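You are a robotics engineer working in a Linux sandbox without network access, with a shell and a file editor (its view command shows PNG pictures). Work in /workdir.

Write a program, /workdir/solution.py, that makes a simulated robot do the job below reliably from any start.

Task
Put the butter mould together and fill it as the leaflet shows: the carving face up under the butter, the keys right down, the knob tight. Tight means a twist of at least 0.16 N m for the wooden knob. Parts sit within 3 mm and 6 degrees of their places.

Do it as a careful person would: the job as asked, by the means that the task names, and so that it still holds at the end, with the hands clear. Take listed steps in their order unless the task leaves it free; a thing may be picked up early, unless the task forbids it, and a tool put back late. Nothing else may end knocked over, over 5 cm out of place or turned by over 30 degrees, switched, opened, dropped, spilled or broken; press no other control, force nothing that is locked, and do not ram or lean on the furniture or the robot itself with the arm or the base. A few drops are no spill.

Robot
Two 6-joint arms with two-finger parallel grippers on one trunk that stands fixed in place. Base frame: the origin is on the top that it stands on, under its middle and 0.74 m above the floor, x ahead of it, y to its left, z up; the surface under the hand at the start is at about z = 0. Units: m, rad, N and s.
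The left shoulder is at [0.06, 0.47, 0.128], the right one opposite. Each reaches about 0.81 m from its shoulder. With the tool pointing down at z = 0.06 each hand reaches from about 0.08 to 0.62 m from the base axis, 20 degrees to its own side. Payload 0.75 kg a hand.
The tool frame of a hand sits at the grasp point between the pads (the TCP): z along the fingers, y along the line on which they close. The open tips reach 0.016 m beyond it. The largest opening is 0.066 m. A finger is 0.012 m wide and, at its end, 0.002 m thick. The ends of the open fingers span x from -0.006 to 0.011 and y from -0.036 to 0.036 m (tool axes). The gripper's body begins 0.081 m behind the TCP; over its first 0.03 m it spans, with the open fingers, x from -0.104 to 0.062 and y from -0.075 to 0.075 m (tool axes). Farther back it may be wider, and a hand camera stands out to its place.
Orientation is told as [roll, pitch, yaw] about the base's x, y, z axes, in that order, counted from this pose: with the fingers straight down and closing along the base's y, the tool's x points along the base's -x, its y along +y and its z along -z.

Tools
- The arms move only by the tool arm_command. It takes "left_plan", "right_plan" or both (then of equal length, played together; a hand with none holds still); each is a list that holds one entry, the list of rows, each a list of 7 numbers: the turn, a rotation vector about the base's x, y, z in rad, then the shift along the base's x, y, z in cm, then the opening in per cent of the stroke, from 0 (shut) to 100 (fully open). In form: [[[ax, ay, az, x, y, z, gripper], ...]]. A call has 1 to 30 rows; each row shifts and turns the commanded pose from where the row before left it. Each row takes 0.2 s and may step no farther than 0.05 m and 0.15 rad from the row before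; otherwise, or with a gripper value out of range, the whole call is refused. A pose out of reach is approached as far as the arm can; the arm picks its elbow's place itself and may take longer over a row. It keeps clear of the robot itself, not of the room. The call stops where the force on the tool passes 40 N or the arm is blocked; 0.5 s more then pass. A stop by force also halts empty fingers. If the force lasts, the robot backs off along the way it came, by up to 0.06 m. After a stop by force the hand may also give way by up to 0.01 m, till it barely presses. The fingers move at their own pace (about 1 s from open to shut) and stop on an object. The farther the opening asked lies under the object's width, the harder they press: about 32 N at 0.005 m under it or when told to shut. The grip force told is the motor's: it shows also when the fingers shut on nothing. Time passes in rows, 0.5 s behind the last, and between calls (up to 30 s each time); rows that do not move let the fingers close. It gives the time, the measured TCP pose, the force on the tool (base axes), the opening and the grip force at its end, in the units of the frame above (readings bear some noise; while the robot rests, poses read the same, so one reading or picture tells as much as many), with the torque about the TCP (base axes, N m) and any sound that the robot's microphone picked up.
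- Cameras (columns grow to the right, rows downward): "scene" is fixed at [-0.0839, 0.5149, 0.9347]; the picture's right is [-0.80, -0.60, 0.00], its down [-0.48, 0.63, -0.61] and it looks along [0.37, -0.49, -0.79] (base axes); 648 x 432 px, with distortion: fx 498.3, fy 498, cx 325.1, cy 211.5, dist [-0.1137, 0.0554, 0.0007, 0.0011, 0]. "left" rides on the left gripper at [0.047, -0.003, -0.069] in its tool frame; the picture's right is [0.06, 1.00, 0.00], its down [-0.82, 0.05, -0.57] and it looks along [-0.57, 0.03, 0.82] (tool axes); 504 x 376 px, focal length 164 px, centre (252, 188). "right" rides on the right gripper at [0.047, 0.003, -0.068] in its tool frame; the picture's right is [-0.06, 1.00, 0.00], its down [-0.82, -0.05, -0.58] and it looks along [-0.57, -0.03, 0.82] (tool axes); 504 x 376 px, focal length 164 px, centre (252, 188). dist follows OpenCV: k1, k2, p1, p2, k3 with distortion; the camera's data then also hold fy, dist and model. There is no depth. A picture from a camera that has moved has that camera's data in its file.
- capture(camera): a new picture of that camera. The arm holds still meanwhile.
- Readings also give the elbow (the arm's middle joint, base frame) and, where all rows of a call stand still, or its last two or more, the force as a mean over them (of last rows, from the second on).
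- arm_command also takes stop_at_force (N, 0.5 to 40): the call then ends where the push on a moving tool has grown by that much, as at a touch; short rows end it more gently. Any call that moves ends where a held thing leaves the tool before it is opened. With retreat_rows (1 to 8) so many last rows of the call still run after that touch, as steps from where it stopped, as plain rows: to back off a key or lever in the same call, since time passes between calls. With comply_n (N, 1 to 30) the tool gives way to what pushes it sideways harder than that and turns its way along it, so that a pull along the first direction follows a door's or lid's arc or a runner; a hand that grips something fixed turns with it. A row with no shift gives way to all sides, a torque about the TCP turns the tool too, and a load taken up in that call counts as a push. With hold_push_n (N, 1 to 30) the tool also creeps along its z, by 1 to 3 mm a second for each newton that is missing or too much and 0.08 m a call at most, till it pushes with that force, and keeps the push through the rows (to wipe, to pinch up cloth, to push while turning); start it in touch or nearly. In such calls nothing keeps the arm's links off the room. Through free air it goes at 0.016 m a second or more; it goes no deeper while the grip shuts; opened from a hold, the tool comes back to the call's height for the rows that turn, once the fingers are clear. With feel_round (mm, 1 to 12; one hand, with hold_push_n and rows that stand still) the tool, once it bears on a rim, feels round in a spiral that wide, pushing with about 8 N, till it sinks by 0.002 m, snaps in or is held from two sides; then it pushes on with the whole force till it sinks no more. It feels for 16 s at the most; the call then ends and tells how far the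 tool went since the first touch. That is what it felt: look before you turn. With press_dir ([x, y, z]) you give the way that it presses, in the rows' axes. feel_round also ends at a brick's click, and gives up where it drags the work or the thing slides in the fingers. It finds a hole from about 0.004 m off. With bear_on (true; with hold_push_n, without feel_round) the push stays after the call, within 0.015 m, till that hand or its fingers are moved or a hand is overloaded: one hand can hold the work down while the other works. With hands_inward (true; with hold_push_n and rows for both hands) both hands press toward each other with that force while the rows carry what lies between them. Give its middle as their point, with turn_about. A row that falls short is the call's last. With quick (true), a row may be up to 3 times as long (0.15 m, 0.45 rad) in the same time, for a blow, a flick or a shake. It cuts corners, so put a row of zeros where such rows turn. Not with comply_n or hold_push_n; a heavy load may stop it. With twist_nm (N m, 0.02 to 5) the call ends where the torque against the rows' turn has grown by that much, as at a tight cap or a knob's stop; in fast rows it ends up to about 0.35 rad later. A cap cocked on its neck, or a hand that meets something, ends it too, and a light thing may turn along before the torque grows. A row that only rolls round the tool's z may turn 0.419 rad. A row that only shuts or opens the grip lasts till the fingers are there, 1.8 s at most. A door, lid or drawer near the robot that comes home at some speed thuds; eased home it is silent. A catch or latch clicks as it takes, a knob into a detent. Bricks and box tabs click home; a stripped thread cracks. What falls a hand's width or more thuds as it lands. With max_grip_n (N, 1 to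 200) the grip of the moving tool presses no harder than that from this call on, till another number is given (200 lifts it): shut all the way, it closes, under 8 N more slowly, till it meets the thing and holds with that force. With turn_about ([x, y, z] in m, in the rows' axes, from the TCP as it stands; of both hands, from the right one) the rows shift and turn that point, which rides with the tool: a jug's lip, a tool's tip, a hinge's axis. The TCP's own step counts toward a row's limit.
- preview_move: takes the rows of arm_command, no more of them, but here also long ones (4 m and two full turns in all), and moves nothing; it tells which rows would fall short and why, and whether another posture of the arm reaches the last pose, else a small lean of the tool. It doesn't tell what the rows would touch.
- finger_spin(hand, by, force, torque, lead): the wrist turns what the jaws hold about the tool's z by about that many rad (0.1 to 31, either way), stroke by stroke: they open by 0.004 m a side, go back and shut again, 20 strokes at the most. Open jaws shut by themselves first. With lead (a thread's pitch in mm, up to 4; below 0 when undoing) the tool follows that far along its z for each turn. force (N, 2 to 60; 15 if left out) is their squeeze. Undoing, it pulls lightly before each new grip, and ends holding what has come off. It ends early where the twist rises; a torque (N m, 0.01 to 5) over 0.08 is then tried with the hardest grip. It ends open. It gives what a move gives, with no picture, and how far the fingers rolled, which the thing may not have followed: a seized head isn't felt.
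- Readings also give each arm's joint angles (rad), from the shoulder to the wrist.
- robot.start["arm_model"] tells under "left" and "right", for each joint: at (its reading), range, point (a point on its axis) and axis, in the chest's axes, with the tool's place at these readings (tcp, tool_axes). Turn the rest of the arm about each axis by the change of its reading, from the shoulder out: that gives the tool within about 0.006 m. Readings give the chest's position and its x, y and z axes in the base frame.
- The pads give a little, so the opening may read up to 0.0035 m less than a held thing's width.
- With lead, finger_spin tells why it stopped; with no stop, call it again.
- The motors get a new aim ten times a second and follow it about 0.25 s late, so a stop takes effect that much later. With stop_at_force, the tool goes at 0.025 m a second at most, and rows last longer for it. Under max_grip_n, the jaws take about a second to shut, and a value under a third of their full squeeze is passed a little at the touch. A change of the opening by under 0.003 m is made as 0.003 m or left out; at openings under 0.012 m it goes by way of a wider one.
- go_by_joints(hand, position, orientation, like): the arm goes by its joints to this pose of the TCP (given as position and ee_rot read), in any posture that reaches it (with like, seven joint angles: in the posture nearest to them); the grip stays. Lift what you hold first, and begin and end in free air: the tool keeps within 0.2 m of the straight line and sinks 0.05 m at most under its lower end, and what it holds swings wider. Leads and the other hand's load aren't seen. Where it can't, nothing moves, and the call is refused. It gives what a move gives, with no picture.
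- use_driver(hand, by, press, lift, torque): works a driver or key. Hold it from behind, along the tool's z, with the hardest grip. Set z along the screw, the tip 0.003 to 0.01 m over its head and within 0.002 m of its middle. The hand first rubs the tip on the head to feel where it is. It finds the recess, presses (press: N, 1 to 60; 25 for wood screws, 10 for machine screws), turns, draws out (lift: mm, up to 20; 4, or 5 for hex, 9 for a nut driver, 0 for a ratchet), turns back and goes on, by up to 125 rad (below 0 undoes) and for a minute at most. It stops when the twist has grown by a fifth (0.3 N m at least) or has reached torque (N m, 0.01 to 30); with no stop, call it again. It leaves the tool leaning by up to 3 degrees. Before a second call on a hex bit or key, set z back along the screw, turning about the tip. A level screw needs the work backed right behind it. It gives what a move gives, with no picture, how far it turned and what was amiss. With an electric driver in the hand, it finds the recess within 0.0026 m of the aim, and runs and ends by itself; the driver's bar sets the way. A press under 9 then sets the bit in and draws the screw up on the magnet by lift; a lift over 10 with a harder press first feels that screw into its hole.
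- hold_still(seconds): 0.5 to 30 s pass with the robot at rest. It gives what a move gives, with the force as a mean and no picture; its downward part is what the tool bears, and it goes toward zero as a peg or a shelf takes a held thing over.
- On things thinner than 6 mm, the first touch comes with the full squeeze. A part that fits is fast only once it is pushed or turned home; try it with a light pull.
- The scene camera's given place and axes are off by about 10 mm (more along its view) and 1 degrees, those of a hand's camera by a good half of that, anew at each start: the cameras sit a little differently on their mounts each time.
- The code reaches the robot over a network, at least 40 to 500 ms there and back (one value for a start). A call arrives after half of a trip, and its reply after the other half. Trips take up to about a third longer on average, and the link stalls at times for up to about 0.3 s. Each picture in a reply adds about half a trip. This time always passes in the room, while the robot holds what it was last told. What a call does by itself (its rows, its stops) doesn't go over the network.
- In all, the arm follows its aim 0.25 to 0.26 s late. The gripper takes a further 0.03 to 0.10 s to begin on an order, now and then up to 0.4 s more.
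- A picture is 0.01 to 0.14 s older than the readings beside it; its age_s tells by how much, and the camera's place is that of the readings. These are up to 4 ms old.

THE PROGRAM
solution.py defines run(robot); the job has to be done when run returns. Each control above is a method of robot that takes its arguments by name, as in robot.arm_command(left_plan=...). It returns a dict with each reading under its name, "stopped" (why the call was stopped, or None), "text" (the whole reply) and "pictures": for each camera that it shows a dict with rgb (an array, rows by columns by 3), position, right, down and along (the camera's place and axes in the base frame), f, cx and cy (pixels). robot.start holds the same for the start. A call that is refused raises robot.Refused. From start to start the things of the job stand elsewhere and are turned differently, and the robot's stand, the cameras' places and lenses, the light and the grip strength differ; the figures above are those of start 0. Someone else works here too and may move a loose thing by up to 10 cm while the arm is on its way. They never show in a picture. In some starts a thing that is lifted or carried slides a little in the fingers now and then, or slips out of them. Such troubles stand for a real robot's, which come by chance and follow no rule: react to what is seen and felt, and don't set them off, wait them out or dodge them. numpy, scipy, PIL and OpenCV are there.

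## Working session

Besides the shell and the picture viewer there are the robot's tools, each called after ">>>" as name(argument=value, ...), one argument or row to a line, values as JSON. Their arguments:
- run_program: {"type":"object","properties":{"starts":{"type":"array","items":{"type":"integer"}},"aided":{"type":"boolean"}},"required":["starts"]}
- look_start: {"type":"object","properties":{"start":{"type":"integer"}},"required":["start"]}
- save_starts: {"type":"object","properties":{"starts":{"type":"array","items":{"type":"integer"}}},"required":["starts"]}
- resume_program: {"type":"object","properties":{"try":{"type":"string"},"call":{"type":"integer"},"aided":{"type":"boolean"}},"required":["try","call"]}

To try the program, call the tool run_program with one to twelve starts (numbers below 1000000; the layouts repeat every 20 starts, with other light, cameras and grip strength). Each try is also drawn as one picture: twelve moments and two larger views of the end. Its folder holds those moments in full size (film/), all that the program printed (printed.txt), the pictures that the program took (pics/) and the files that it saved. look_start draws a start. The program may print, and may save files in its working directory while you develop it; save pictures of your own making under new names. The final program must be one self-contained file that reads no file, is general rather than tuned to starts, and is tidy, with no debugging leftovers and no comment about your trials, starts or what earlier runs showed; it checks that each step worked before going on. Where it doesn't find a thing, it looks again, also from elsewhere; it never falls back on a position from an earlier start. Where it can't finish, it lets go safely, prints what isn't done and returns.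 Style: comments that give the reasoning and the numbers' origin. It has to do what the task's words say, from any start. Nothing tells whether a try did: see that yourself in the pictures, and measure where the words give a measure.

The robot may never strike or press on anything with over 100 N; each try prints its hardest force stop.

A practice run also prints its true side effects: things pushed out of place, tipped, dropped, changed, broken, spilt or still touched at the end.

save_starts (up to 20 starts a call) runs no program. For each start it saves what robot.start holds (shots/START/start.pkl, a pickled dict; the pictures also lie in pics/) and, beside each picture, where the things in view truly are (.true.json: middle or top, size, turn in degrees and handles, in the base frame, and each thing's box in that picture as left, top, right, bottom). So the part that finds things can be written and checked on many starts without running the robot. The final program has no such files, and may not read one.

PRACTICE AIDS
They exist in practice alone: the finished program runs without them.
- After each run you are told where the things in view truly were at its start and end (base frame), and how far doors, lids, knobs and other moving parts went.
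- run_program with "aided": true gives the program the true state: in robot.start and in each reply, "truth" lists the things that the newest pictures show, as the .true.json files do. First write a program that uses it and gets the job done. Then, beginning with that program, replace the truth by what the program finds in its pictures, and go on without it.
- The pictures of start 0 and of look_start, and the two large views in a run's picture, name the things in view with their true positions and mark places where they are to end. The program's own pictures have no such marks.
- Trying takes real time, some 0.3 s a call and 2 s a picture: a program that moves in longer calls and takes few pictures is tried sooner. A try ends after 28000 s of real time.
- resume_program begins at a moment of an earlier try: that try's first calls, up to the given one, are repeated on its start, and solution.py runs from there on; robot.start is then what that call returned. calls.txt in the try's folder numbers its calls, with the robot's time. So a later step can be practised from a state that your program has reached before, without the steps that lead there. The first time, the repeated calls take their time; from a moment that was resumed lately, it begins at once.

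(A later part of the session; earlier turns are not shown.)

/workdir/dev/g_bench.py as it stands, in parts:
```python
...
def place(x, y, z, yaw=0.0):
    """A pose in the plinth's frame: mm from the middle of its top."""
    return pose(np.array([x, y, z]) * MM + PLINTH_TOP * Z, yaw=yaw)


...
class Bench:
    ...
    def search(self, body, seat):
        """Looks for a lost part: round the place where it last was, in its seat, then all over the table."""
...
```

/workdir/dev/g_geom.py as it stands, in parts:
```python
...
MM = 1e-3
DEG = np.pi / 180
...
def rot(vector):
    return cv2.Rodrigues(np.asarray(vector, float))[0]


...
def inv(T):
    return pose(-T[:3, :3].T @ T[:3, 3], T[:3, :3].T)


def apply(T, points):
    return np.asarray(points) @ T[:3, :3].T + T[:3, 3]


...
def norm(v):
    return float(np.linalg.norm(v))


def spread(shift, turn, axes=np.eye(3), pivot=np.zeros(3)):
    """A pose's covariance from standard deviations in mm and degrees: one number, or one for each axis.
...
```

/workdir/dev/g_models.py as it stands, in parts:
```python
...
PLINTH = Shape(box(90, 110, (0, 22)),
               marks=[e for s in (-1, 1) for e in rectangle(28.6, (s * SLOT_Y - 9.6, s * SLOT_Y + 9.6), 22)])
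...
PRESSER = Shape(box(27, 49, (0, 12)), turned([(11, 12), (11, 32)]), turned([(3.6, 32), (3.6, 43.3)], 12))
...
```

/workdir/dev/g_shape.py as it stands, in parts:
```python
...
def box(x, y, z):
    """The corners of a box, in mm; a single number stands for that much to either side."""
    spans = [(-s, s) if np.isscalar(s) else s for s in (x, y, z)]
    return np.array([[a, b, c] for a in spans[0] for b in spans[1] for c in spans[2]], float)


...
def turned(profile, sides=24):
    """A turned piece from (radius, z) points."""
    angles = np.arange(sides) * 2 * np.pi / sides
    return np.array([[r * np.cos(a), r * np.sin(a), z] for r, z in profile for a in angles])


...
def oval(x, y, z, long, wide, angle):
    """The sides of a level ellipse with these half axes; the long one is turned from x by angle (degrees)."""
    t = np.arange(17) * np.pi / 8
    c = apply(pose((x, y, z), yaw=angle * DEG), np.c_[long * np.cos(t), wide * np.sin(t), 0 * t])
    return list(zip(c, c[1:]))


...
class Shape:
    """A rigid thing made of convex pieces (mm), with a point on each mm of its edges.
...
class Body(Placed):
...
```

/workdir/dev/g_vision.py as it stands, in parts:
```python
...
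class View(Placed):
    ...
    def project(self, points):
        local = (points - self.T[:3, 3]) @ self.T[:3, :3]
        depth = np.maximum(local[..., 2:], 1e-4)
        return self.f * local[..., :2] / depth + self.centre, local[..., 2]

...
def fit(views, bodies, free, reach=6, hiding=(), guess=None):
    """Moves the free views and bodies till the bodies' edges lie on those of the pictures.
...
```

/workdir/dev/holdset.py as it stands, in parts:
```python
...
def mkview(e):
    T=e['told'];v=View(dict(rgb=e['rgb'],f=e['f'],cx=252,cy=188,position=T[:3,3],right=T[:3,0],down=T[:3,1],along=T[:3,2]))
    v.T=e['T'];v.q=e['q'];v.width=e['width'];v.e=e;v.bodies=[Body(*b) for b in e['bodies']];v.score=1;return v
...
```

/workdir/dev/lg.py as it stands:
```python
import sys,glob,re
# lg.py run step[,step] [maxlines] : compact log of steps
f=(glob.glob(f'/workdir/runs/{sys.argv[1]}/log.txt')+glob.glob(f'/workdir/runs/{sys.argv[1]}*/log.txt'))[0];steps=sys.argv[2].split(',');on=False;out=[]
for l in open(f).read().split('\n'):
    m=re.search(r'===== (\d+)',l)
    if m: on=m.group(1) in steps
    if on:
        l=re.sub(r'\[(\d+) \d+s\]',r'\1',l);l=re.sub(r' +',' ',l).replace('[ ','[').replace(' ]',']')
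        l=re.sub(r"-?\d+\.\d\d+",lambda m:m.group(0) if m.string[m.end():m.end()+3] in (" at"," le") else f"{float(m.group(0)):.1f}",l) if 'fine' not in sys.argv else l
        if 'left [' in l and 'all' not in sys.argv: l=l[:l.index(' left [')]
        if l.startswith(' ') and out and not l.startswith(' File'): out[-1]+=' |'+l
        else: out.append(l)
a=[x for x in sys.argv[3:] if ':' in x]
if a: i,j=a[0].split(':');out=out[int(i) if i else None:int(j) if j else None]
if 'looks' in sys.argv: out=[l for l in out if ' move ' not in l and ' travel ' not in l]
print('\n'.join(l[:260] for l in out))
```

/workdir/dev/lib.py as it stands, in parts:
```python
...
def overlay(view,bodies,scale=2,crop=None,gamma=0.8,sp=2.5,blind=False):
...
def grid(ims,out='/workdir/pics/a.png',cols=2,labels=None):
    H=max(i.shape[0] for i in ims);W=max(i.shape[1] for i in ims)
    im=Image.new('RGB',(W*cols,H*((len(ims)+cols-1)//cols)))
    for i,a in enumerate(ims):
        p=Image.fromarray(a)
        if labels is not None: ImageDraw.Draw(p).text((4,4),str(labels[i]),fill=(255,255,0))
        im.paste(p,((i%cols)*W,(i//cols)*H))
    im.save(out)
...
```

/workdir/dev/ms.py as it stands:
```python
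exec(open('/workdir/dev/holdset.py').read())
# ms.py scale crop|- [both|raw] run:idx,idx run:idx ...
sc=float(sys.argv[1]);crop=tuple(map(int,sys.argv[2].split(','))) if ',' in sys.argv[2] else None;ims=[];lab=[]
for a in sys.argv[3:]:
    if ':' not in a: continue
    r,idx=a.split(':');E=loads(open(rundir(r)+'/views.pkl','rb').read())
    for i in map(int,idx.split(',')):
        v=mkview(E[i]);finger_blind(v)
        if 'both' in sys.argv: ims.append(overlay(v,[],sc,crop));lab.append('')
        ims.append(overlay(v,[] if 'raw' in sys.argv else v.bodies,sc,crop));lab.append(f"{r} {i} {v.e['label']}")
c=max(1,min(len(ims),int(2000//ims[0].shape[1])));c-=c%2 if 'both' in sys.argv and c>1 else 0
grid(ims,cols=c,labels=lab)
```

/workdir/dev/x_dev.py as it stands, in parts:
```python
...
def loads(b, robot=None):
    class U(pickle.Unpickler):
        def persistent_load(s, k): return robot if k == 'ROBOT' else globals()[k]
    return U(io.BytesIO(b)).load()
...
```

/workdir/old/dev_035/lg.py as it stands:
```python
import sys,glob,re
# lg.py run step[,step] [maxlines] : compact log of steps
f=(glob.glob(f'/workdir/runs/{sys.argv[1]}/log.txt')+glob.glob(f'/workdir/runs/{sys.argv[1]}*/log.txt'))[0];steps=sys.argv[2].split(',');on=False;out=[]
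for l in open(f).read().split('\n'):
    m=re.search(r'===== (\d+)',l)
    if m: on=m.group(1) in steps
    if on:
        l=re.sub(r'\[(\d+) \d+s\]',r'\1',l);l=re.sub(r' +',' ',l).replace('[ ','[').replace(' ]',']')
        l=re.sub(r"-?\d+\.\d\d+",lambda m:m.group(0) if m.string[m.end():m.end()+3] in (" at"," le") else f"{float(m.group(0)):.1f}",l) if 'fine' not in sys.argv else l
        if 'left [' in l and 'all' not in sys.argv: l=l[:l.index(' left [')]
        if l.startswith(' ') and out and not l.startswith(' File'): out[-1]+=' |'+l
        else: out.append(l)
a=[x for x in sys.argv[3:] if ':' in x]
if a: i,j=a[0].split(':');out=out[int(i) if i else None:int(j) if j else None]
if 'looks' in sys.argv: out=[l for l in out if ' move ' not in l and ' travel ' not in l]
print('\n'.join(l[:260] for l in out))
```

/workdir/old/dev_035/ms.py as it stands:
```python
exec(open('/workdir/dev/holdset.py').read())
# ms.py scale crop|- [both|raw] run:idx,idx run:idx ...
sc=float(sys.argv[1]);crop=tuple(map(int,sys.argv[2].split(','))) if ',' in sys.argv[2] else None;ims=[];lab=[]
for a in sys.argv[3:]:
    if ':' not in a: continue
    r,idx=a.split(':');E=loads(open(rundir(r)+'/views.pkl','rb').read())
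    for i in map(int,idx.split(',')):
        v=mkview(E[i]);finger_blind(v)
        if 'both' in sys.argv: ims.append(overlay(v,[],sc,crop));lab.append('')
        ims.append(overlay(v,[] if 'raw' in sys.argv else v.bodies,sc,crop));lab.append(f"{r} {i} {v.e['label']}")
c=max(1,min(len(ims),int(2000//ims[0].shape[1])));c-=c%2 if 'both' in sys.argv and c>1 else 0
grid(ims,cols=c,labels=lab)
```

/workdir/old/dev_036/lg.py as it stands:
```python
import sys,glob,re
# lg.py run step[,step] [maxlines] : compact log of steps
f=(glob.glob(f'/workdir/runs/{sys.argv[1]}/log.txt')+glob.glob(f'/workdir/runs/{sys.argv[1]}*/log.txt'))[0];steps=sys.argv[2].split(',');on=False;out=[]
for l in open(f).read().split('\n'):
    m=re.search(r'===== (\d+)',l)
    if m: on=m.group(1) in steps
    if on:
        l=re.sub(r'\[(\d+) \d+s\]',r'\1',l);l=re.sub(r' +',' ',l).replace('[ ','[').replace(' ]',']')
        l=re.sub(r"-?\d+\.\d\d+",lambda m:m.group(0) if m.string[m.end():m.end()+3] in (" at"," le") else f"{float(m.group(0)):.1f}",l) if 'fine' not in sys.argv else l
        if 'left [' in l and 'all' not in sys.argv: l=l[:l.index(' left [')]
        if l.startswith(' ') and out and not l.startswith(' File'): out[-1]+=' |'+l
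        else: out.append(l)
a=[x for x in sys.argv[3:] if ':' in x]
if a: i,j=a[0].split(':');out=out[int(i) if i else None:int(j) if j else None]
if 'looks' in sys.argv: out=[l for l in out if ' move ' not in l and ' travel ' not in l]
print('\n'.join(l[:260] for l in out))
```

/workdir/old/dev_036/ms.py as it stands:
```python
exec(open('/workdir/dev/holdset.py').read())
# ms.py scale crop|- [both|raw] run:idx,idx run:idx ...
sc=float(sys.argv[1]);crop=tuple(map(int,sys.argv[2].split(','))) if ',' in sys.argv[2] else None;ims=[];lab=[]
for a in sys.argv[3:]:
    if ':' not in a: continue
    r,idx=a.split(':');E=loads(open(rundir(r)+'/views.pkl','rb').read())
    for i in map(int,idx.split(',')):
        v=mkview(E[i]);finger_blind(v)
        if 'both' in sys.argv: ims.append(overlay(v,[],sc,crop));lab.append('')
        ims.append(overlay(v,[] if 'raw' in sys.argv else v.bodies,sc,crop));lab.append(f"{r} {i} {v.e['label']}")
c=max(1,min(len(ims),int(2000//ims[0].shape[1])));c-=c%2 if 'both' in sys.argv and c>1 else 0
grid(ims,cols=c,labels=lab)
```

View /workdir/pics/a.png

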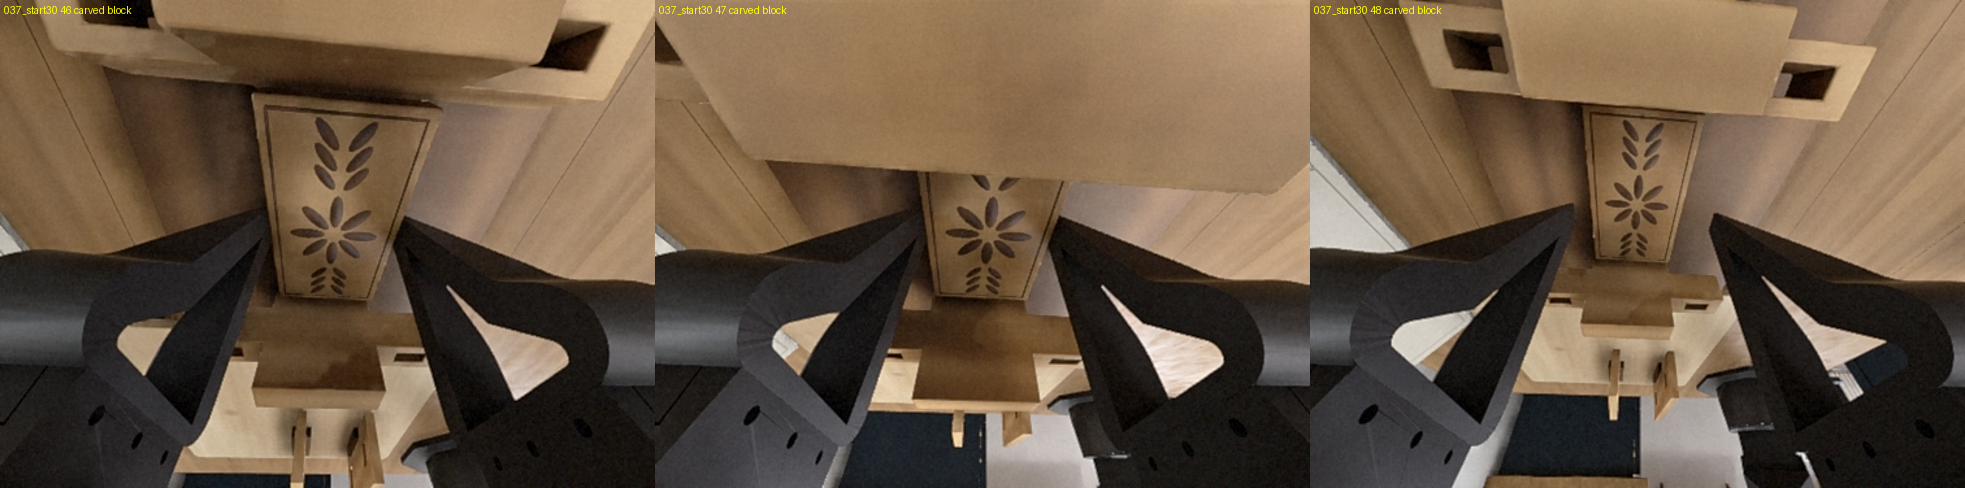

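```bash
cd /workdir; export OMP_NUM_THREADS=1 OPENBLAS_NUM_THREADS=1; python3 dev/lk.py 037_start32 12,13,14,20 now kn | cut -c1-200 | awk 'NR<22 || NR>52' | head -90; python3 dev/lk.py 037_start30 16 -8: | cut -c1-200;
```

```text
504 ===== 12 knob
504 TROUBLE the right arm cannot reach [0.4 0 0.2]
505 grip 76 -> 66.1 0.1
506 ===== 13 review
507 travel r off [-1.8 0.5 -0.9] [-0.1 0.3 0] q2 0.8 tw 0 w 66.1
508 look#145 0.80 | mould 0.82 at [1.9 -0.6 0.1]
508 ===== 14 knob
508 TROUBLE the right arm cannot reach [0.4 0 0.2]
509 grip 76 -> 66.1 0
520 ===== 20 knob
520 plan left knob inf None None
520 plan left knob inf None None
520 plan right knob 0 0 z [0 0 -1] x [0 1 0]
522 travel r off [0.8 2 -0.3] [0.2 -0.1 -0.2] q2 1.6 tw 0 w 52.2
523 look#149 0.77 | knob 0.78 at [101.9 -286.9 -12.1] [1.1 -0.4 4.4]
524 move r off [1.5 1 0.1] [0 -0.2 -0.2] q2 1.6 tw 0 w 52.2
525 look#150 0.74 | knob 0.80 at [101.9 -286.9 -12.4] [1.1 -0.4 4.4]
526 move r off [1.3 2.2 0.1] [0.2 -0.1 0.1] q2 1.7 tw 0 w 52.2
527 grip 0 -> 34.3 33.3
528 move r off [-0.6 0.5 -2.5] [0 0.2 -0.2] q2 1.6 tw 0 w 34.3
529 true wooden [438 -272 59] -167 0;
556 true wooden [334 15 159] 8 0;
556 look#160 0.76 | 0.70 tips [-0.9 -3.5 20.6] [0.1 0 0] | mould 0.80 at [2 -0.5 0.2] | now [-1.4 0.2 120.4] [0.1 0.2 -1.7]
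557 bring miss [-0.4 -0.1 0.9] now [0.3 1.1 102.1] [0.1 0.1 -1.5] trim [0 0 0]
558 true wooden [335 15 140] 8 0;
558 look#161 0.78 | 0.68 tips [-0.9 -3.5 20.6] [0.1 0 0] | mould 0.79 at [1.9 -0.6 0.2] | now [-1.1 0.8 102.3] [0.1 0.1 -1.6]
559 bring miss [-0.5 -0.1 0.5] now [0.4 1.1 99.8] [0.1 0.1 -1.6] trim [0 0 0]
560 bring miss [0.4 0.6 -0.1] now [-0.5 0.4 97.9] [0.1 0.1 -1.7] trim [0 0 0]
561 bring miss [0.1 0.5 0.6] now [-0.2 0.5 94.7] [0.1 0 -1.7] trim [0.3 0.4 0]
562 bring miss [0.1 0.7 -1.1] now [-0.2 0.3 93.9] [-0.2 0 -1.7] trim [0.3 0.7 0]
563 bring miss [-0.1 0.7 -2.2] now [0 0.3 93.2] [-0.6 -0.2 -1.7] trim [0.3 0.7 0]
564 bring miss [0 0.7 -3.3] now [-0.1 0.3 92.6] [-0.6 -0.2 -1.7] trim [0.3 0.7 0]
565 true wooden [334 14 131] 8 1;
565 look#162 0.79 | 0.65 tips [-0.9 -3.5 20.7] [0.1 0 0] | mould 0.80 at [1.7 -0.5 0.3] | now [-1.4 -0.7 92.9] [-0.5 -0.3 -1.8]
566 move l off [0.9 0.2 -1.2] [0 0.1 0] q2 0.9 tw 0 w 34.3
567 bring miss [0.7 -0.1 0.9] now [-0.8 1.1 99.4] [-0.2 -0.2 -1.8] trim [0.3 0.7 0]
568 bring miss [0.8 -0.1 -0.8] now [-0.9 1.1 98.6] [-0.1 -0.1 -1.8] trim [0.3 0.7 0]
569 bring miss [-0.8 0.9 0.4] now [0.7 0.1 94.9] [-0.2 0 -1.7] trim [0.9 0.6 0]
570 bring miss [-0.3 0.3 -1.3] now [0.2 0.7 94.1] [-0.2 -0.1 -1.7] trim [0.4 1.1 0]
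571 bring miss [-0.5 0.3 -2.1] now [0.4 0.7 93.1] [-0.5 -0.2 -1.7] trim [0.4 1.1 0]
572 bring miss [-0.5 -0.1 -2.6] now [0.4 1.1 91.9] [-0.6 -0.3 -1.7] trim [0.4 1.1 0]
573 bring miss [-0.4 -0.1 -4.5] now [0.3 1.1 92.1] [-0.6 -0.3 -1.7] trim [0.4 1.1 0]
574 look#163 0.78 | 0.70 tips [-0.9 -3.5 20.8] [0.1 0 0] | mould 0.79 at [1.6 -0.4 0.3] | now [-1.1 0.3 92.1] [-0.5 -0.3 -1.8]
575 move l off [1 0.1 0.4] [-0.2 0 0] q2 0.9 tw 0 w 34.3
576 bring miss [0.1 -1.2 1.9] now [-1.1 2.2 98.4] [0.1 0.2 -1.8] trim [0.4 1.1 0]
577 bring miss [-0.4 -0.1 0.8] now [-0.6 1.1 97] [0 -0.1 -1.8] trim [0.4 1.1 0]
578 bring miss [-0.3 0 0.5] now [-0.7 1 94.8] [-0.3 0 -1.8] trim [0.1 1 0]
579 bring miss [-0.1 -0.8 -0.8] now [-0.9 1.8 93.6] [-0.1 -0.1 -1.8] trim [0 1 0]
580 bring miss [-0.6 -0.5 -1.3] now [-0.4 1.5 92.4] [-0.3 -0.2 -1.8] trim [0 1 0]
581 bring miss [-0.5 -0.5 -2.9] now [-0.5 1.4 92.2] [-0.4 -0.2 -1.9] trim [0 1 0]
582 bring miss [-1.1 0.1 -3.9] now [0.1 0.9 91.4] [-0.6 -0.5 -1.8] trim [0 1 0]
583 look#164 0.77 | 0.68 tips [-0.9 -3.5 20.8] [0.1 0 0] | mould 0.78 at [1.7 -0.5 0.3] | now [-1.6 0.4 91.6] [-0.5 -0.4 -1.8]
584 move l off [1.3 -0.1 1.7] [-0.3 -0.1 -0.1] q2 0.9 tw 0 w 34.3
585 bring miss [0.1 -0.5 1.1] now [-0.2 0.6 99.2] [0 -0.1 -1.8] trim [0 1 0]
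586 bring miss [-0.1 0.4 -0.3] now [0 -0.3 98.1] [-0.1 -0.2 -1.8] trim [0 1 0]
587 bring miss [0.5 0.2 0.6] now [-0.6 -0.1 94.7] [-0.2 0.1 -1.8] trim [-0.1 1.2 0]
588 bring miss [0.3 0.5 -0.7] now [-0.4 -0.4 93.5] [-0.4 -0.2 -1.8] trim [0.2 1.4 0]
589 bring miss [0.3 0 -1.4] now [-0.4 0.1 92.4] [-0.4 -0.1 -1.8] trim [0.2 1.4 0]
590 bring miss [0.1 0 -2.6] now [-0.2 0.1 91.9] [-0.4 -0.2 -1.8] trim [0.2 1.4 0]
591 bring miss [-0.4 0.6 -4.2] now [0.3 -0.5 91.7] [-0.6 -0.2 -1.8] trim [0.2 1.4 0]
592 true presser [337 15 91] -90 0;
592 look#165 0.80 | 0.66 tips [-0.9 -3.5 20.8] [0.1 0 0] | mould 0.81 at [1.9 -0.4 0.2] | now [-1.2 -1.3 91.3] [-0.5 -0.4 -1.7]
594 move l off [2.7 -0.8 3.8] [-0.6 -0.5 0.4] q2 0.9 tw 0 w 34.3
595 true wooden [338 15 130] 71 1;
595 look#166 0.79 | 0.64 tips [-0.9 -3.6 20.8] [0.1 0 0] | mould 0.81 at [1.9 -0.9 0.2] | now [1.9 0.9 90.6] [-0.7 -0.1 60.6]
597 STOPPED arm_command stopped in row 10 (left hand): the held thing left the tool; the commanded pose is now the measured one
597 TROUBLE the left arm was stopped in row 10 (left hand): the held thing left the tool; the commanded pose is now the measured one
599 grip 10 -> 9.8 0.1
600 move l off [-0.6 -0.3 11.5] [-1.2 -0.5 0] q2 0.7 tw 0 w 10.1
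745 move r off [-0.7 0.4 3.9] [-0.2 -0.2 0.7] q2 0.6 tw 0.2 w 34.2
746 move r off [-0.4 0.5 0.8] [-0.1 -0.1 0.9] q2 0.6 tw 0.2 w 34.2
747 move r off [-0.4 0.5 1] [-0.2 -0.1 1] q2 0.6 tw 0.3 w 34.2
748 move r off [-0.4 0.5 0.3] [0 0 0.8] q2 0.6 tw 0.3 w 34.2
749 move r off [-0.6 0.3 0.5] [-0.1 -0.1 1] q2 0.6 tw 0.3 w 34.2
750 grip 52 -> 52.1 0.1
750 TROUBLE the right arm cannot reach [0.3 0 0.2]
751 grip 62 -> 62.3 0.1
```

```bash
cd /workdir; export OMP_NUM_THREADS=1 OPENBLAS_NUM_THREADS=1; python3 dev/lk.py 037_start25 12,13,15 now pr | cut -c1-220 | sed -n '29,62p;' ; for f in runs/036*/log.txt runs/037*/log.txt; do echo -n "${f:7:10} "; awk '/===== [0-9]+ knob/{on=1;next} /=====/{on=0} on&&/bring miss/{printf "b"} on&&/look#/{printf "|"} on&&/thread/{printf " T%s ",$4} on&&/entered/{printf " E";on=0}' $f | sed 's/^.*|b|b|//;s/b//g'; echo; done
```

```text
513 grip 52 -> 51.7 0
514 move r off [-0.3 -0.4 -2.6] [-0.1 0.1 -0.1] q2 1.3 tw 0 w 51.7
515 look#150 0.76 | knob 0.60 at [-136.3 2.4 -22.2] [0.3 -0.2 45]
515 plan left knob 0.6 0 z [0 0 -1] x [0 -1 0]
516 travel r off [-0.7 2.2 -0.6] [0.3 -0.1 0.1] q2 2.1 tw 0 w 51.7
519 travel l off [0.2 -2.4 1.9] [-0.6 -0.3 -0.2] q2 1.4 tw 0 w 51.5
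520 look#151 0.75 | knob 0.68 at [-136.8 2.5 -21.8] [0.4 -0.3 44.8]
521 move l off [-0.4 -0.8 0.8] [-0.5 -0.2 -0.2] q2 1.4 tw 0 w 51.5
522 look#152 0.72 | knob 0.74 at [-136.8 2.5 -21.7] [0.4 -0.3 44.7]
523 move l off [-0.1 -0.6 -0.2] [-0.5 0 0] q2 1.5 tw 0 w 51.5
524 grip 0 -> 34.7 22.3
525 move l off [-0.4 1.4 -3.6] [0.3 0.1 0.2] q2 1.4 tw -0.1 w 34.7
526 true wooden [197 17 47] -44 0;
526 look#153 0.71 | 0.76 tips [-0.6 -3.7 20.9] [-0.2 0.2 0]
529 travel l off [-1.5 -0.6 -1.4] [-0.1 0.2 -0.1] q2 0.7 tw 0 w 34.7
530 true wooden [332 13 161] -89 1;
530 look#154 0.74 | 0.65 tips [-0.5 -3.7 20.9] [-0.2 0.2 0] | mould 0.79 at [-0.2 -0.9 -0.1] | now [-3 -0.7 122.2] [-0.2 0.5 -0.3] | pr [-0.5 0.2 -0.3 0.5 -0.1 0]
531 bring miss [1 0.6 3.8] now [-1.2 -1.4 99.2] [0.2 0.2 -0.4] trim [0 0 0]
532 true wooden [332 11 138] -89 0;
532 look#155 0.78 | 0.66 tips [-0.5 -3.7 20.9] [-0.2 0.2 0] | mould 0.80 at [-0.2 -1.3 0] | now [-2.4 -1.9 99.1] [0 0.2 -0.5] | pr [-0.3 -0.5 -0.2 -1.1 -0.2 -0.2]
533 bring miss [0.7 0.5 2.7] now [-1 -1.2 97.6] [0.2 0.1 -0.5] trim [0 0 0]
534 bring miss [0.2 1.4 3.6] now [-0.5 -2.1 94.2] [0.1 0 -0.4] trim [0 0 0]
535 bring miss [0.4 1.2 1.1] now [-0.7 -2 94.2] [-0.1 -0.1 -0.4] trim [0.1 0.8 0]
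536 bring miss [0.4 0.9 -0.3] now [-0.7 -1.7 93.1] [-0.4 -0.2 -0.5] trim [0.4 1.5 0]
537 bring miss [0.8 0.5 -0.9] now [-1.1 -1.3 92] [-0.5 -0.2 -0.5] trim [0.4 1.5 0]
538 bring miss [1.1 -0.7 -2.9] now [-1.3 -0.1 92.2] [-0.3 -0.3 -0.5] trim [0.4 1.5 0]
539 bring miss [0.9 -0.5 -4.6] now [-1.1 -0.3 92.1] [-0.4 -0.3 -0.5] trim [0.4 1.5 0]
540 true wooden [332 12 131] -89 1;
540 look#156 0.79 | 0.59 tips [-0.5 -3.7 21] [-0.2 0.2 0] | mould 0.81 at [-0.2 -1.4 0.1] | now [-2.1 -1.2 91.9] [-0.5 -0.2 -0.6] | pr [-0.6 -0.9 -0.9 0.7 -0.1 -0.3]
541 move l off [0.5 0.1 -2] [0 0 0] q2 0.9 tw 0 w 34.7
542 bring miss [1.3 -0.4 1.3] now [-1.6 -0.4 99] [0 0 -0.6] trim [0.4 1.5 0]
543 bring miss [0.8 0.2 -2.7] now [-1 -1 100.5] [-0.2 -0.1 -0.6] trim [0.4 1.5 0]
544 bring miss [-0.4 0 -4] now [0.1 -0.8 99.2] [-0.3 -0.2 -0.6] trim [0.8 1.6 0]
545 bring miss [-0.9 0.5 0.4] now [0.7 -1.3 92.4] [-0.4 -0.3 -0.6] trim [0.6 1.6 0]
6_start22/ ||||||||| TTrue  E
6_start24/ 
6_start26/ ||||||||| TTrue  E
6_start27/ 
6_start28/ ||||||||||| TTrue  E|
6_start29/ ||||||| TTrue  E
6_start30/ 
6_start31/ 
6_start34/ ||||||| TTrue  E
6_start35/ 
6_start38/ ||||||||| TTrue  E
6_start56/ ||||||||| TTrue  E
7_start23/ ||||||||| TTrue  E
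7_start24/ ||||||||| TTrue  E
7_start25/ |||||||||| TTrue  E
7_start27/ ||||||| TTrue  E
7_start28/ ||||||||| TTrue  E
7_start30/ |||||||||||||| TFalse || TTrue  E
7_start31/ |||||||| TTrue  E
7_start32/ ||||||||||||||||||||||
7_start33/ |||||||||| TTrue  E
7_start34/ 
7_start35/ ||||||||| TTrue  E
7_start37/ |||||||||| TTrue  E
```

```bash
cd /workdir; export OMP_NUM_THREADS=1 OPENBLAS_NUM_THREADS=1; python3 dev/lk.py 037_start25 12,13,15 now kn | cut -c1-220 | sed -n '63,120p;' | grep -v "^[0-9]* travel" 
```

```text
546 bring miss [0.2 -0.8 -1.2] now [-0.5 0 92.3] [-0.2 -0.1 -0.6] trim [0.6 1.6 0]
547 bring miss [-0.1 0.6 -1.7] now [-0.2 -1.4 91] [-0.7 -0.2 -0.5] trim [0.6 1.6 0]
548 bring miss [0.1 0.1 -3.4] now [-0.4 -0.9 91] [-0.4 -0.3 -0.6] trim [0.6 1.6 0]
549 true presser [333 15 91] -90 0;
549 look#157 0.78 | 0.56 tips [-0.5 -3.7 21] [-0.2 0.2 0] | mould 0.80 at [-0.1 -1.5 0.1] | now [-1.4 -1.8 90.5] [-0.5 -0.2 -0.7]
551 move l off [-1.4 -1.4 3.4] [-0.2 -0.3 0.4] q2 0.9 tw 0.1 w 34.7
552 true end [336 72 49] -90 2; side [371 13 53] -90 1; walnut [285 72 67] 90 1; presser [338 11 91] -90 0; wooden [332 12 130] -26 2;
552 look#158 0.73 | 0.71 tips [-0.7 -3.8 20.7] [-0.2 0.2 0] | mould 0.83 at [0.1 -0.3 0.3] | now [-3.7 -1.2 89.5] [-0.9 -0.3 61.9]
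552 thread True [-3.5 -0.4 7.5] [('presser', [0.3, 0, 0.1]), ('wooden', [0.3, 0, 0.1])]
552 entered [0.6 1.6 0]
553 grip 52 -> 51.7 0
555 move l off [-1.1 -1 -2.7] [0.3 0.3 0.1] q2 0.8 tw 0 w 51.7
556 true wooden [99 -27 16] 56 65;
556 look#159 0.74 | mould 0.81 at [0.6 -0.9 0.1] | kn [0.7 -1.5 -0.4 0 0 0]
557 move l off [0 -2.2 -3.8] [0.2 0.2 0.1] q2 0.8 tw 0 w 51.7
558 grip 0 -> 0 17.3
558 TROUBLE the knob is not on the stud
559 grip 10 -> 10 0
560 move l off [-0.8 -0.7 -1.1] [-0.1 0.1 0] q2 0.7 tw 0 w 10
561 ===== 13 search
563 look#160 0.79
565 look#161 0.77
568 look#162 0.79
568 locate knob False 0.38 at [0.4 -2.3 87.5] [0 0 61.6] 3
570 look#163 0.78 | mould 0.81 at [0.5 -0.5 -0.1]
572 look#164 0.78 | mould 0.78 at [0.3 -0.9 0.2]
575 look#165 0.78 | mould 0.81 at [0.2 -1.1 0]
575 wide knob 772.61 to 775.43 at [1.1 -7.7 4.6 -21.4 -1.9 1.6]
593 locate knob False 0.00 at [-0.7 0.2 91.4] [0 0 0] 9
612 locate knob True 0.70 at [-231.9 -43.8 -27.4] [-1.2 -1.2 -8.6] 9
614 ===== 15 knob
614 plan left knob inf None None
614 plan left knob 0.4 1 z [0 0.3 -0.9] x [0 0.9 0.3]
```

```bash
cd /workdir; export OMP_NUM_THREADS=1 OPENBLAS_NUM_THREADS=1; cat > dev/kn.py <<'EOF'
import re,sys,glob
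# per knob step: the knob's place at each look near the stud, and the thread test
for f in sorted(sum([glob.glob(f'/workdir/runs/{a}*/log.txt') for a in sys.argv[1:]],[])):
    parts=re.split(r'===== (\d+) (.*)',open(f).read())
    for i in range(1,len(parts),3):
        if parts[i+1]!='knob': continue
        o=''
        for l in parts[i+2].split('\n'):
            m=re.match(r'\s+now \[(.*?)\]',l)
            if m:
                b=list(map(float,m.group(1).split()))
                if 80<b[2]<96 and abs(b[0])<9: o+=f' ({b[0]:.1f},{b[1]:.1f},{b[2]-82:.1f})'
            m=re.search(r'thread (\w+)',l)
            if m: o+=' '+m.group(1)[0]
            if 'TROUBLE' in l: o+=' !'
        if o: print(f.split('/')[-2][1:].replace('_start','/'),parts[i],o)
EOF
python3 dev/kn.py 035 036 037
```

```text
35/36 15  (1.8,-4.0,9.8) F (0.8,-0.0,7.0) T
36/22 17  (-1.2,-0.5,8.2) (-2.0,-0.8,5.2) T
36/26 17  !
36/26 20  (-0.6,-1.0,8.3) (1.8,-2.4,5.9) T
36/28 14  !
36/28 17  !
36/28 20  (0.3,-1.7,6.0) (0.4,-3.9,4.8) T !
36/28 23  !
36/28 28  !
36/28 30  !
36/29 14  (0.5,0.6,8.7) (1.0,1.3,7.1) T
36/34 16  (0.3,-1.2,7.0) (-0.2,-0.3,6.6) T
36/38 12  (1.0,-0.1,8.0) (1.1,-1.4,5.7) T
36/56 12  (-0.2,-0.4,7.3) (0.1,-0.6,5.5) T
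37/23 12  (0.1,0.5,7.9) (1.1,-0.3,5.7) T
37/24 12  (-0.5,-0.4,7.6) (-0.2,-1.3,5.1) T
37/25 12  (-2.1,-1.2,9.9) (-1.4,-1.8,8.5) (-3.7,-1.2,7.5) T !
37/25 15  !
37/25 18  (-1.6,-0.8,10.5) (-0.9,-0.3,9.2) (0.9,-0.8,5.5) T
37/27 12  (-0.6,2.4,9.2) (-0.0,0.9,6.6) T
37/28 12  (0.7,-1.1,7.5) (1.4,-1.4,5.2) T
37/30 16  (-1.0,-0.1,10.7) (-0.4,0.1,10.8) (-1.3,-0.3,10.5) (-0.8,-0.3,12.0) (0.1,0.6,10.2) (1.1,0.2,7.5) (-0.2,0.5,8.0) F (-1.5,-0.9,7.7) (0.1,1.2,6.7) T !
37/31 12  (1.6,-0.1,6.9) (1.9,-1.6,5.4) T
37/32 12  !
37/32 14  !
37/32 16  !
37/32 18  !
37/32 20  (-1.4,-0.7,10.9) (-1.1,0.3,10.1) (-1.6,0.4,9.6) (-1.2,-1.3,9.3) (1.9,0.9,8.6) !
37/33 12  (-0.6,-2.1,9.7) (-0.2,-0.4,7.5) (-0.0,-1.0,5.5) T
37/35 12  (3.4,0.1,8.9) (0.3,0.6,5.4) T
37/37 12  (-0.5,-2.5,10.0) (0.4,-2.2,7.7) (-0.3,-1.1,6.8) T
```

```bash
cd /workdir; export OMP_NUM_THREADS=1 OPENBLAS_NUM_THREADS=1; python3 dev/ms.py 4 190,110,315,250 both 037_start32:160,161,162 037_start25:154,155,157
```

```text
(no output)
```

View /workdir/pics/a.png

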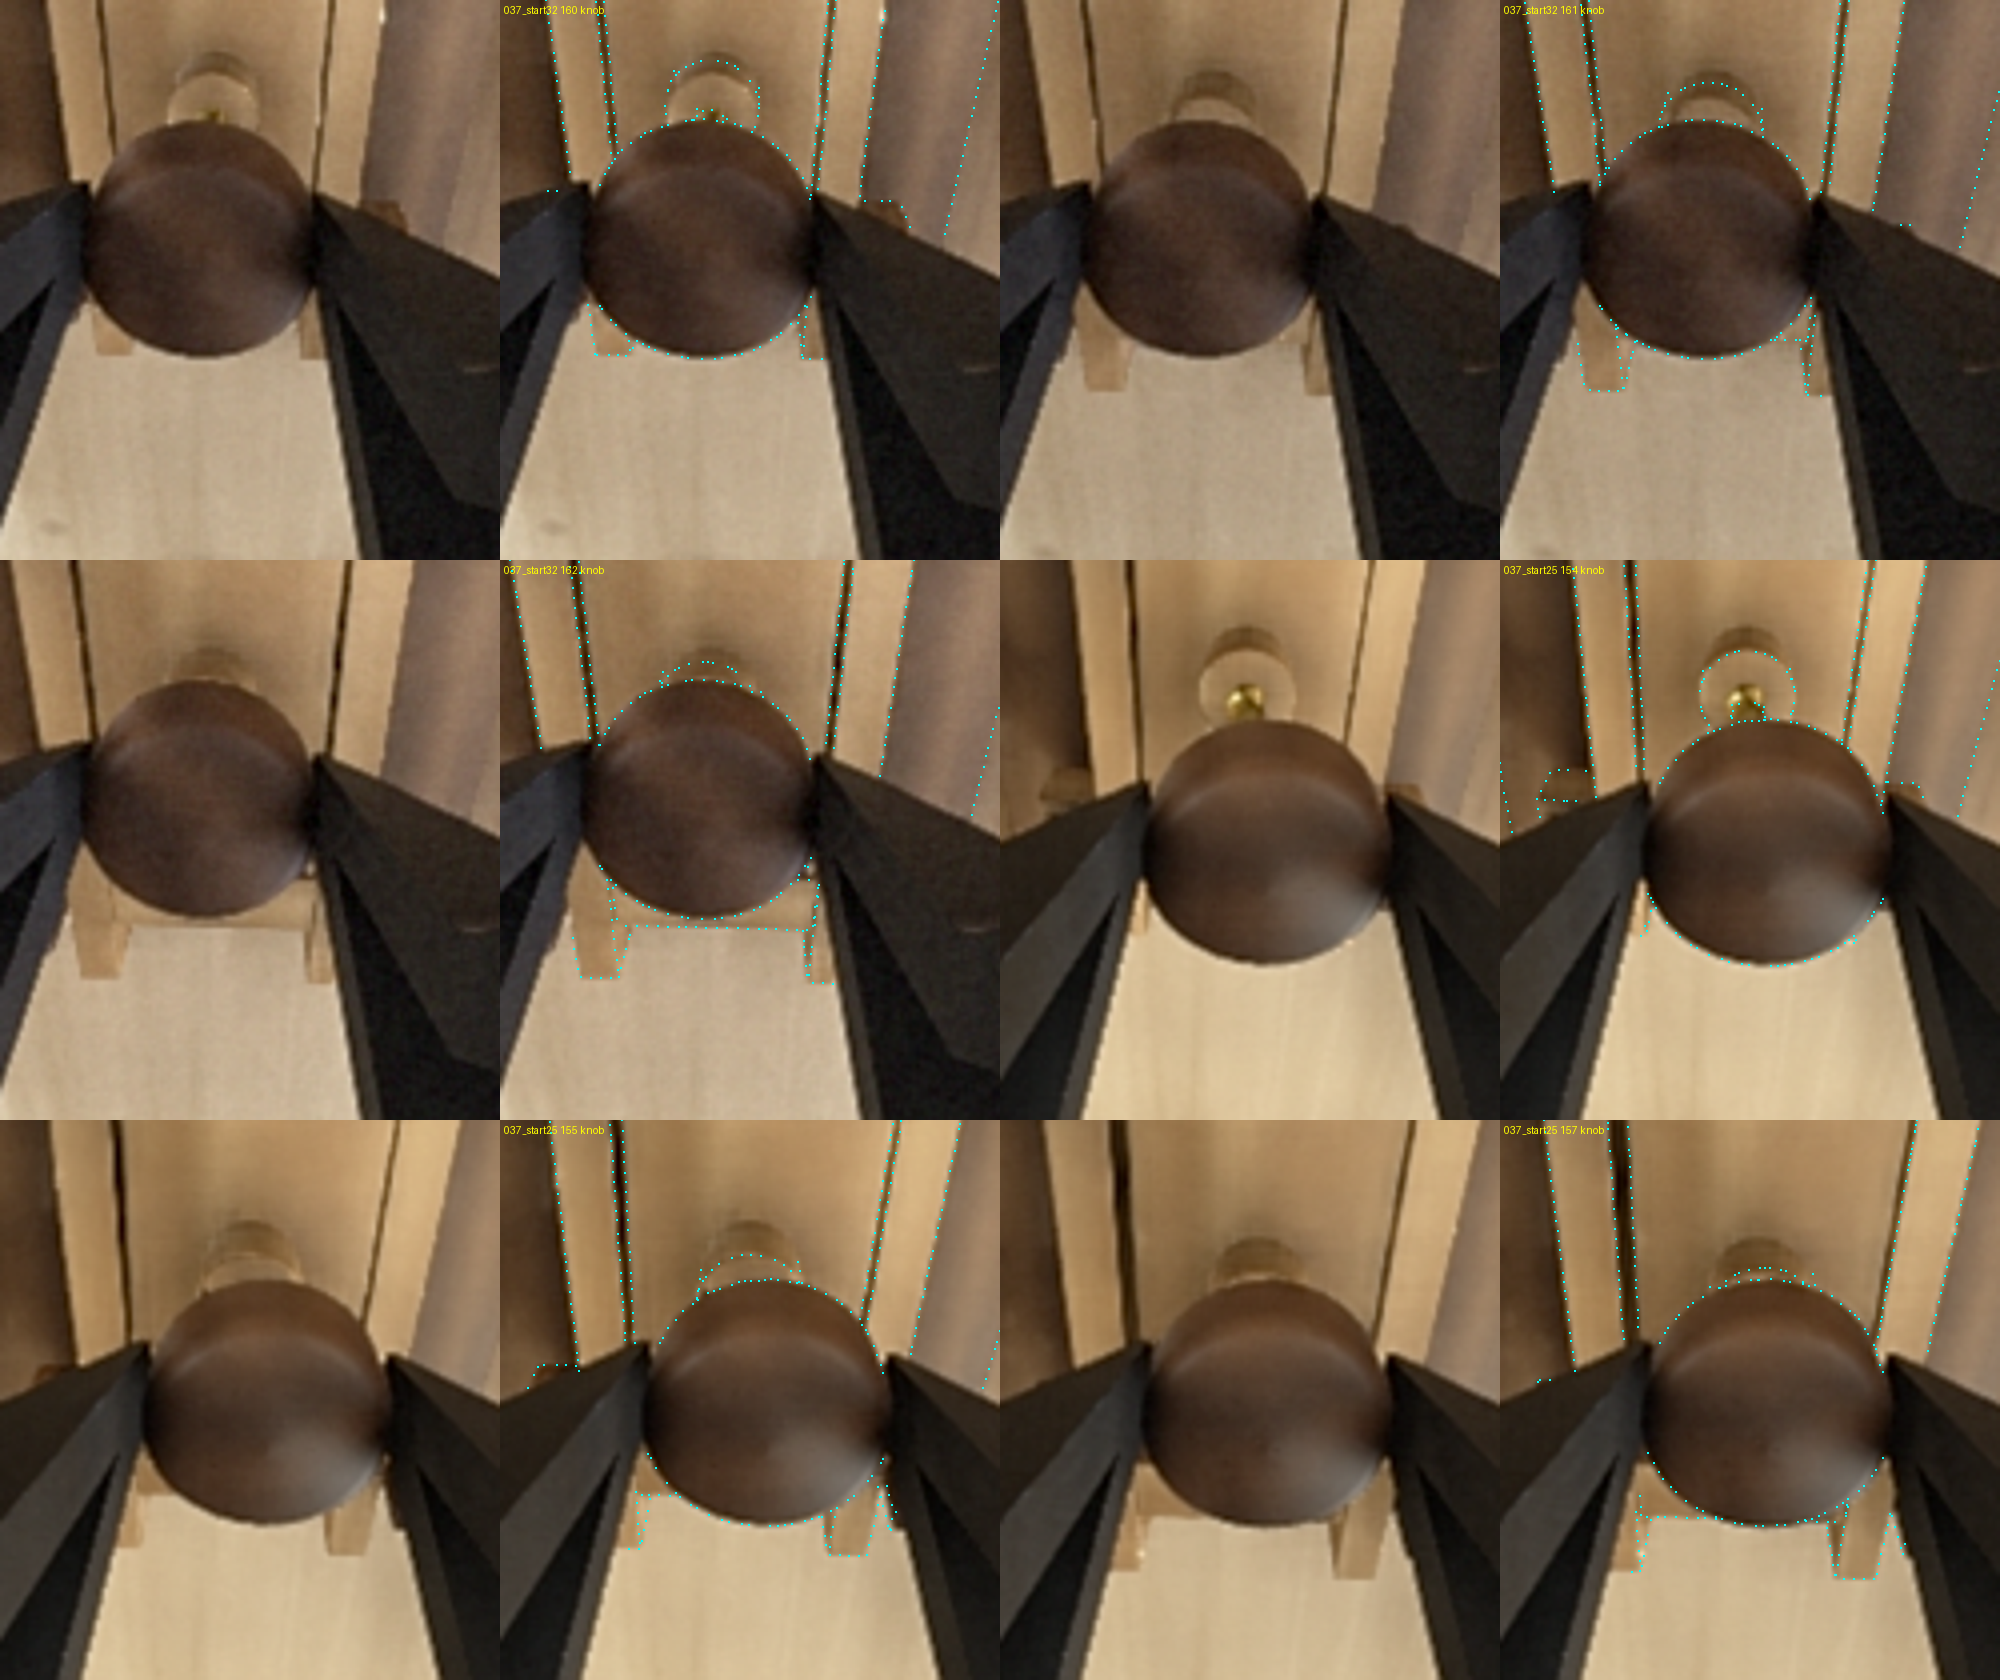

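```bash
cd /workdir; export OMP_NUM_THREADS=1 OPENBLAS_NUM_THREADS=1; cat > dev/pr.py <<'EOF'
exec(open('/workdir/dev/holdset.py').read())
P2=Shape(box(27, 49, (0, 12)), turned([(11, 12), (11, 32)]), turned([(3.6, 32), (3.6, 43.3)], 12),marks=oval(0,0,12,11.2,11.2,0)+oval(0,0,32,3.7,3.7,0))
BOSS=Shape(turned([(11, 12), (11, 32)]), turned([(3.6, 32), (3.6, 43.3)], 12),marks=oval(0,0,12,11.2,11.2,0)+oval(0,0,32,3.7,3.7,0))
ims=[];A=[]
for r in sorted(glob.glob('/workdir/runs/037*')+glob.glob('/workdir/runs/036*')):
    E=loads(open(r+'/views.pkl','rb').read());o=[];n=0
    for i,e in enumerate(E):
        k=[j for j,b in enumerate(e['bodies']) if b[0] is PRESSER and e['seats'][j] is not None]
        if not k: continue
        v=mkview(e);v.blind=np.unpackbits(e['blind']).reshape(v.blind.shape)>0
        pl=[b for b in v.bodies if b.shape is PLINTH][0];B=v.bodies[k[0]];cam=(inv(pl.T)@v.T)[:3,3]/MM
        if norm(cam[:2])>90: continue
        if e['load'] is not None and cam[2]<235: break
        T={t['name']:t for t in e['truth']}
        if 'presser plate' not in T or 'mould plinth' not in T: continue
        tr=rot(Z*-(T['mould plinth']['yaw']+90)*DEG)@(np.array(T['presser plate']['centre'])-T['mould plinth']['centre'])/MM
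        oth=[b for b in v.bodies if b is not B];row=[(inv(pl.T)@B.T)[:2,3]/MM]
        for S in (P2,BOSS):
            b=Body(S,pl.T@place(0,0,50));fit([v],[b],{b:spread([1,1,0.3],0.1)},3,oth);row.append((inv(pl.T)@b.T)[:2,3]/MM)
        o.append(f"{i}{'k' if e['load'] is not None else ''} "+' '.join(f'{a:.1f},{b:.1f}' for a,b in row));A.append(np.r_[(np.array(row)-tr[:2]).ravel(),e['load'] is not None])
        if n==1 and len(ims)<12:
            u=v.project(apply(b.T,[0,0,.03]))[0].astype(int);ims.append(overlay(v,[b],5,(u[0]-30,u[1]-30,u[0]+30,u[1]+30),sp=2))
        n+=1
    if o: print(r[-9:],f'true {tr[0]:.0f},{tr[1]:.0f} |',' | '.join(o[:4]))
A=np.array(A)
for m in (0,1): print(A[A[:,6]==m].mean(0),A[A[:,6]==m].std(0))
grid(ims,cols=6)
EOF
python3 dev/pr.py
```

```text
6_start22 true -2,-2 | 158 -0.8,-0.4 -0.9,-0.3 -1.0,-0.3 | 159 -1.1,-0.8 -1.4,-0.9 -2.1,-1.0 | 171k -0.9,-0.3 -1.1,-0.4 -1.6,-0.7
6_start26 true 0,-2 | 155 -0.1,-0.3 -0.1,-0.2 0.0,-0.2 | 156 -0.1,-0.9 -0.2,-1.0 -0.5,-1.0 | 161 -0.1,-1.0 -0.2,-1.1 -0.4,-1.2 | 173k -0.1,-0.3 -0.1,-0.4 -0.1,-0.7
6_start28 true 2,-2 | 156 0.6,-0.1 0.6,0.0 1.0,0.3 | 157 0.3,-0.6 0.3,-0.7 0.7,-0.6 | 170 0.5,-0.5 0.6,-0.5 0.8,-0.4 | 175 0.3,-0.7 0.4,-0.7 0.6,-0.6
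6_start29 true 1,-1 | 158 0.7,-0.1 0.8,-0.1 0.7,-0.2 | 159 -0.3,1.0 0.5,1.0 0.6,0.1 | 163k 1.3,0.8 1.3,0.8 1.2,0.1
6_start34 true -2,-2 | 185 -0.8,-0.2 -0.9,-0.3 -1.1,-0.6 | 186 -1.0,-0.5 -1.0,-0.5 -1.1,-0.6 | 190k -1.2,-0.7 -1.2,-0.8 -1.4,-0.5
6_start38 true 1,-2 | 141 0.7,-0.2 1.1,-0.2 1.2,-0.3 | 142 0.5,-0.9 0.7,-1.0 1.0,-1.1 | 154k 0.7,-0.2 1.0,-0.3 1.1,-0.5
6_start56 true 0,1 | 137 -0.1,0.8 -0.1,-1.0 0.1,1.4 | 138 0.3,0.6 0.2,0.8 0.2,0.7 | 150k 0.1,0.4 0.0,0.5 -0.2,0.4
7_start23 true 0,2 | 142 0.2,-0.5 0.3,-0.7 0.8,2.2 | 143 0.5,1.2 0.5,1.4 0.5,1.4 | 155k 0.4,-1.1 0.5,1.5 0.8,1.6
7_start24 true -1,-1 | 139 -0.4,-1.0 -0.5,-0.9 -0.4,-1.0 | 140 -0.3,-1.1 -0.5,-1.2 -0.7,-1.5 | 152k -0.2,0.4 -0.2,0.3 -0.3,-0.2
7_start25 true -1,-2 | 141 -0.3,0.1 -0.4,0.2 -0.2,0.3 | 142 -0.3,-0.8 -0.5,-0.9 -0.8,-1.1 | 154k -0.5,0.2 -0.5,0.1 -0.5,-0.2
7_start27 true 1,1 | 141 0.3,0.4 0.4,0.2 0.9,0.3 | 142 -0.3,1.3 -0.1,1.2 0.6,0.6 | 146k 0.9,0.6 0.8,0.3 0.9,0.2
7_start28 true 0,0 | 156 0.3,0.1 0.4,0.2 0.7,0.5 | 157 0.4,-0.5 0.3,-0.5 0.3,-0.4 | 169k 0.4,-0.2 0.5,-0.2 0.7,-0.4
7_start30 true 0,-1 | 158 0.2,-0.1 0.3,0.0 0.7,0.2 | 159 0.3,-0.4 0.2,-0.4 0.0,-0.3 | 171k -0.1,-0.6 0.1,-0.5 0.6,-0.3 | 172k 0.0,-0.5 0.2,-0.5 0.6,-0.1
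7_start31 true 1,-1 | 142 0.3,-1.0 0.5,-0.8 0.7,-0.5 | 143 1.0,-0.5 1.0,-0.5 0.8,-0.4 | 155k 0.6,0.5 0.7,0.4 0.9,-0.1 | 156k 0.7,0.5 0.8,0.4 1.0,0.1
7_start32 true 0,2 | 143 -0.1,-0.9 -0.1,-1.1 0.1,2.4 | 144 -0.4,-0.0 -0.2,1.7 -0.4,1.6 | 145 -0.4,1.8 -0.4,1.8 -0.5,1.7 | 146 -0.3,1.8 -0.3,1.8 -0.5,1.7
7_start33 true 0,0 | 139 0.1,-0.1 0.2,0.3 0.3,0.6 | 140 0.4,0.1 0.2,0.1 0.1,0.4 | 152k 0.2,0.5 0.3,0.5 0.4,0.3 | 153k 0.1,0.6 0.3,0.5 0.3,0.3
7_start35 true 2,0 | 141 0.6,-0.3 0.7,-0.4 1.2,2.0 | 142 1.0,0.4 1.1,0.5 1.0,0.5 | 154k 0.8,0.9 0.9,0.9 0.9,0.8 | 155k 0.8,0.9 0.8,0.9 0.8,0.8
7_start37 true 0,-2 | 139 -0.1,-0.4 0.0,-0.3 -0.0,-0.3 | 140 -0.3,-0.9 -0.5,-1.0 -0.7,-1.0 | 152k 0.0,0.3 0.1,-1.1 -0.1,-0.8
[-0.15  0.45 -0.12  0.46 -0.07  0.7   0.  ] [0.76 1.15 0.68 1.17 0.61 0.81 0.  ]
[-0.02  0.56  0.03  0.56  0.06  0.69  1.  ] [0.61 1.53 0.58 1.29 0.57 0.73 0.  ]
```

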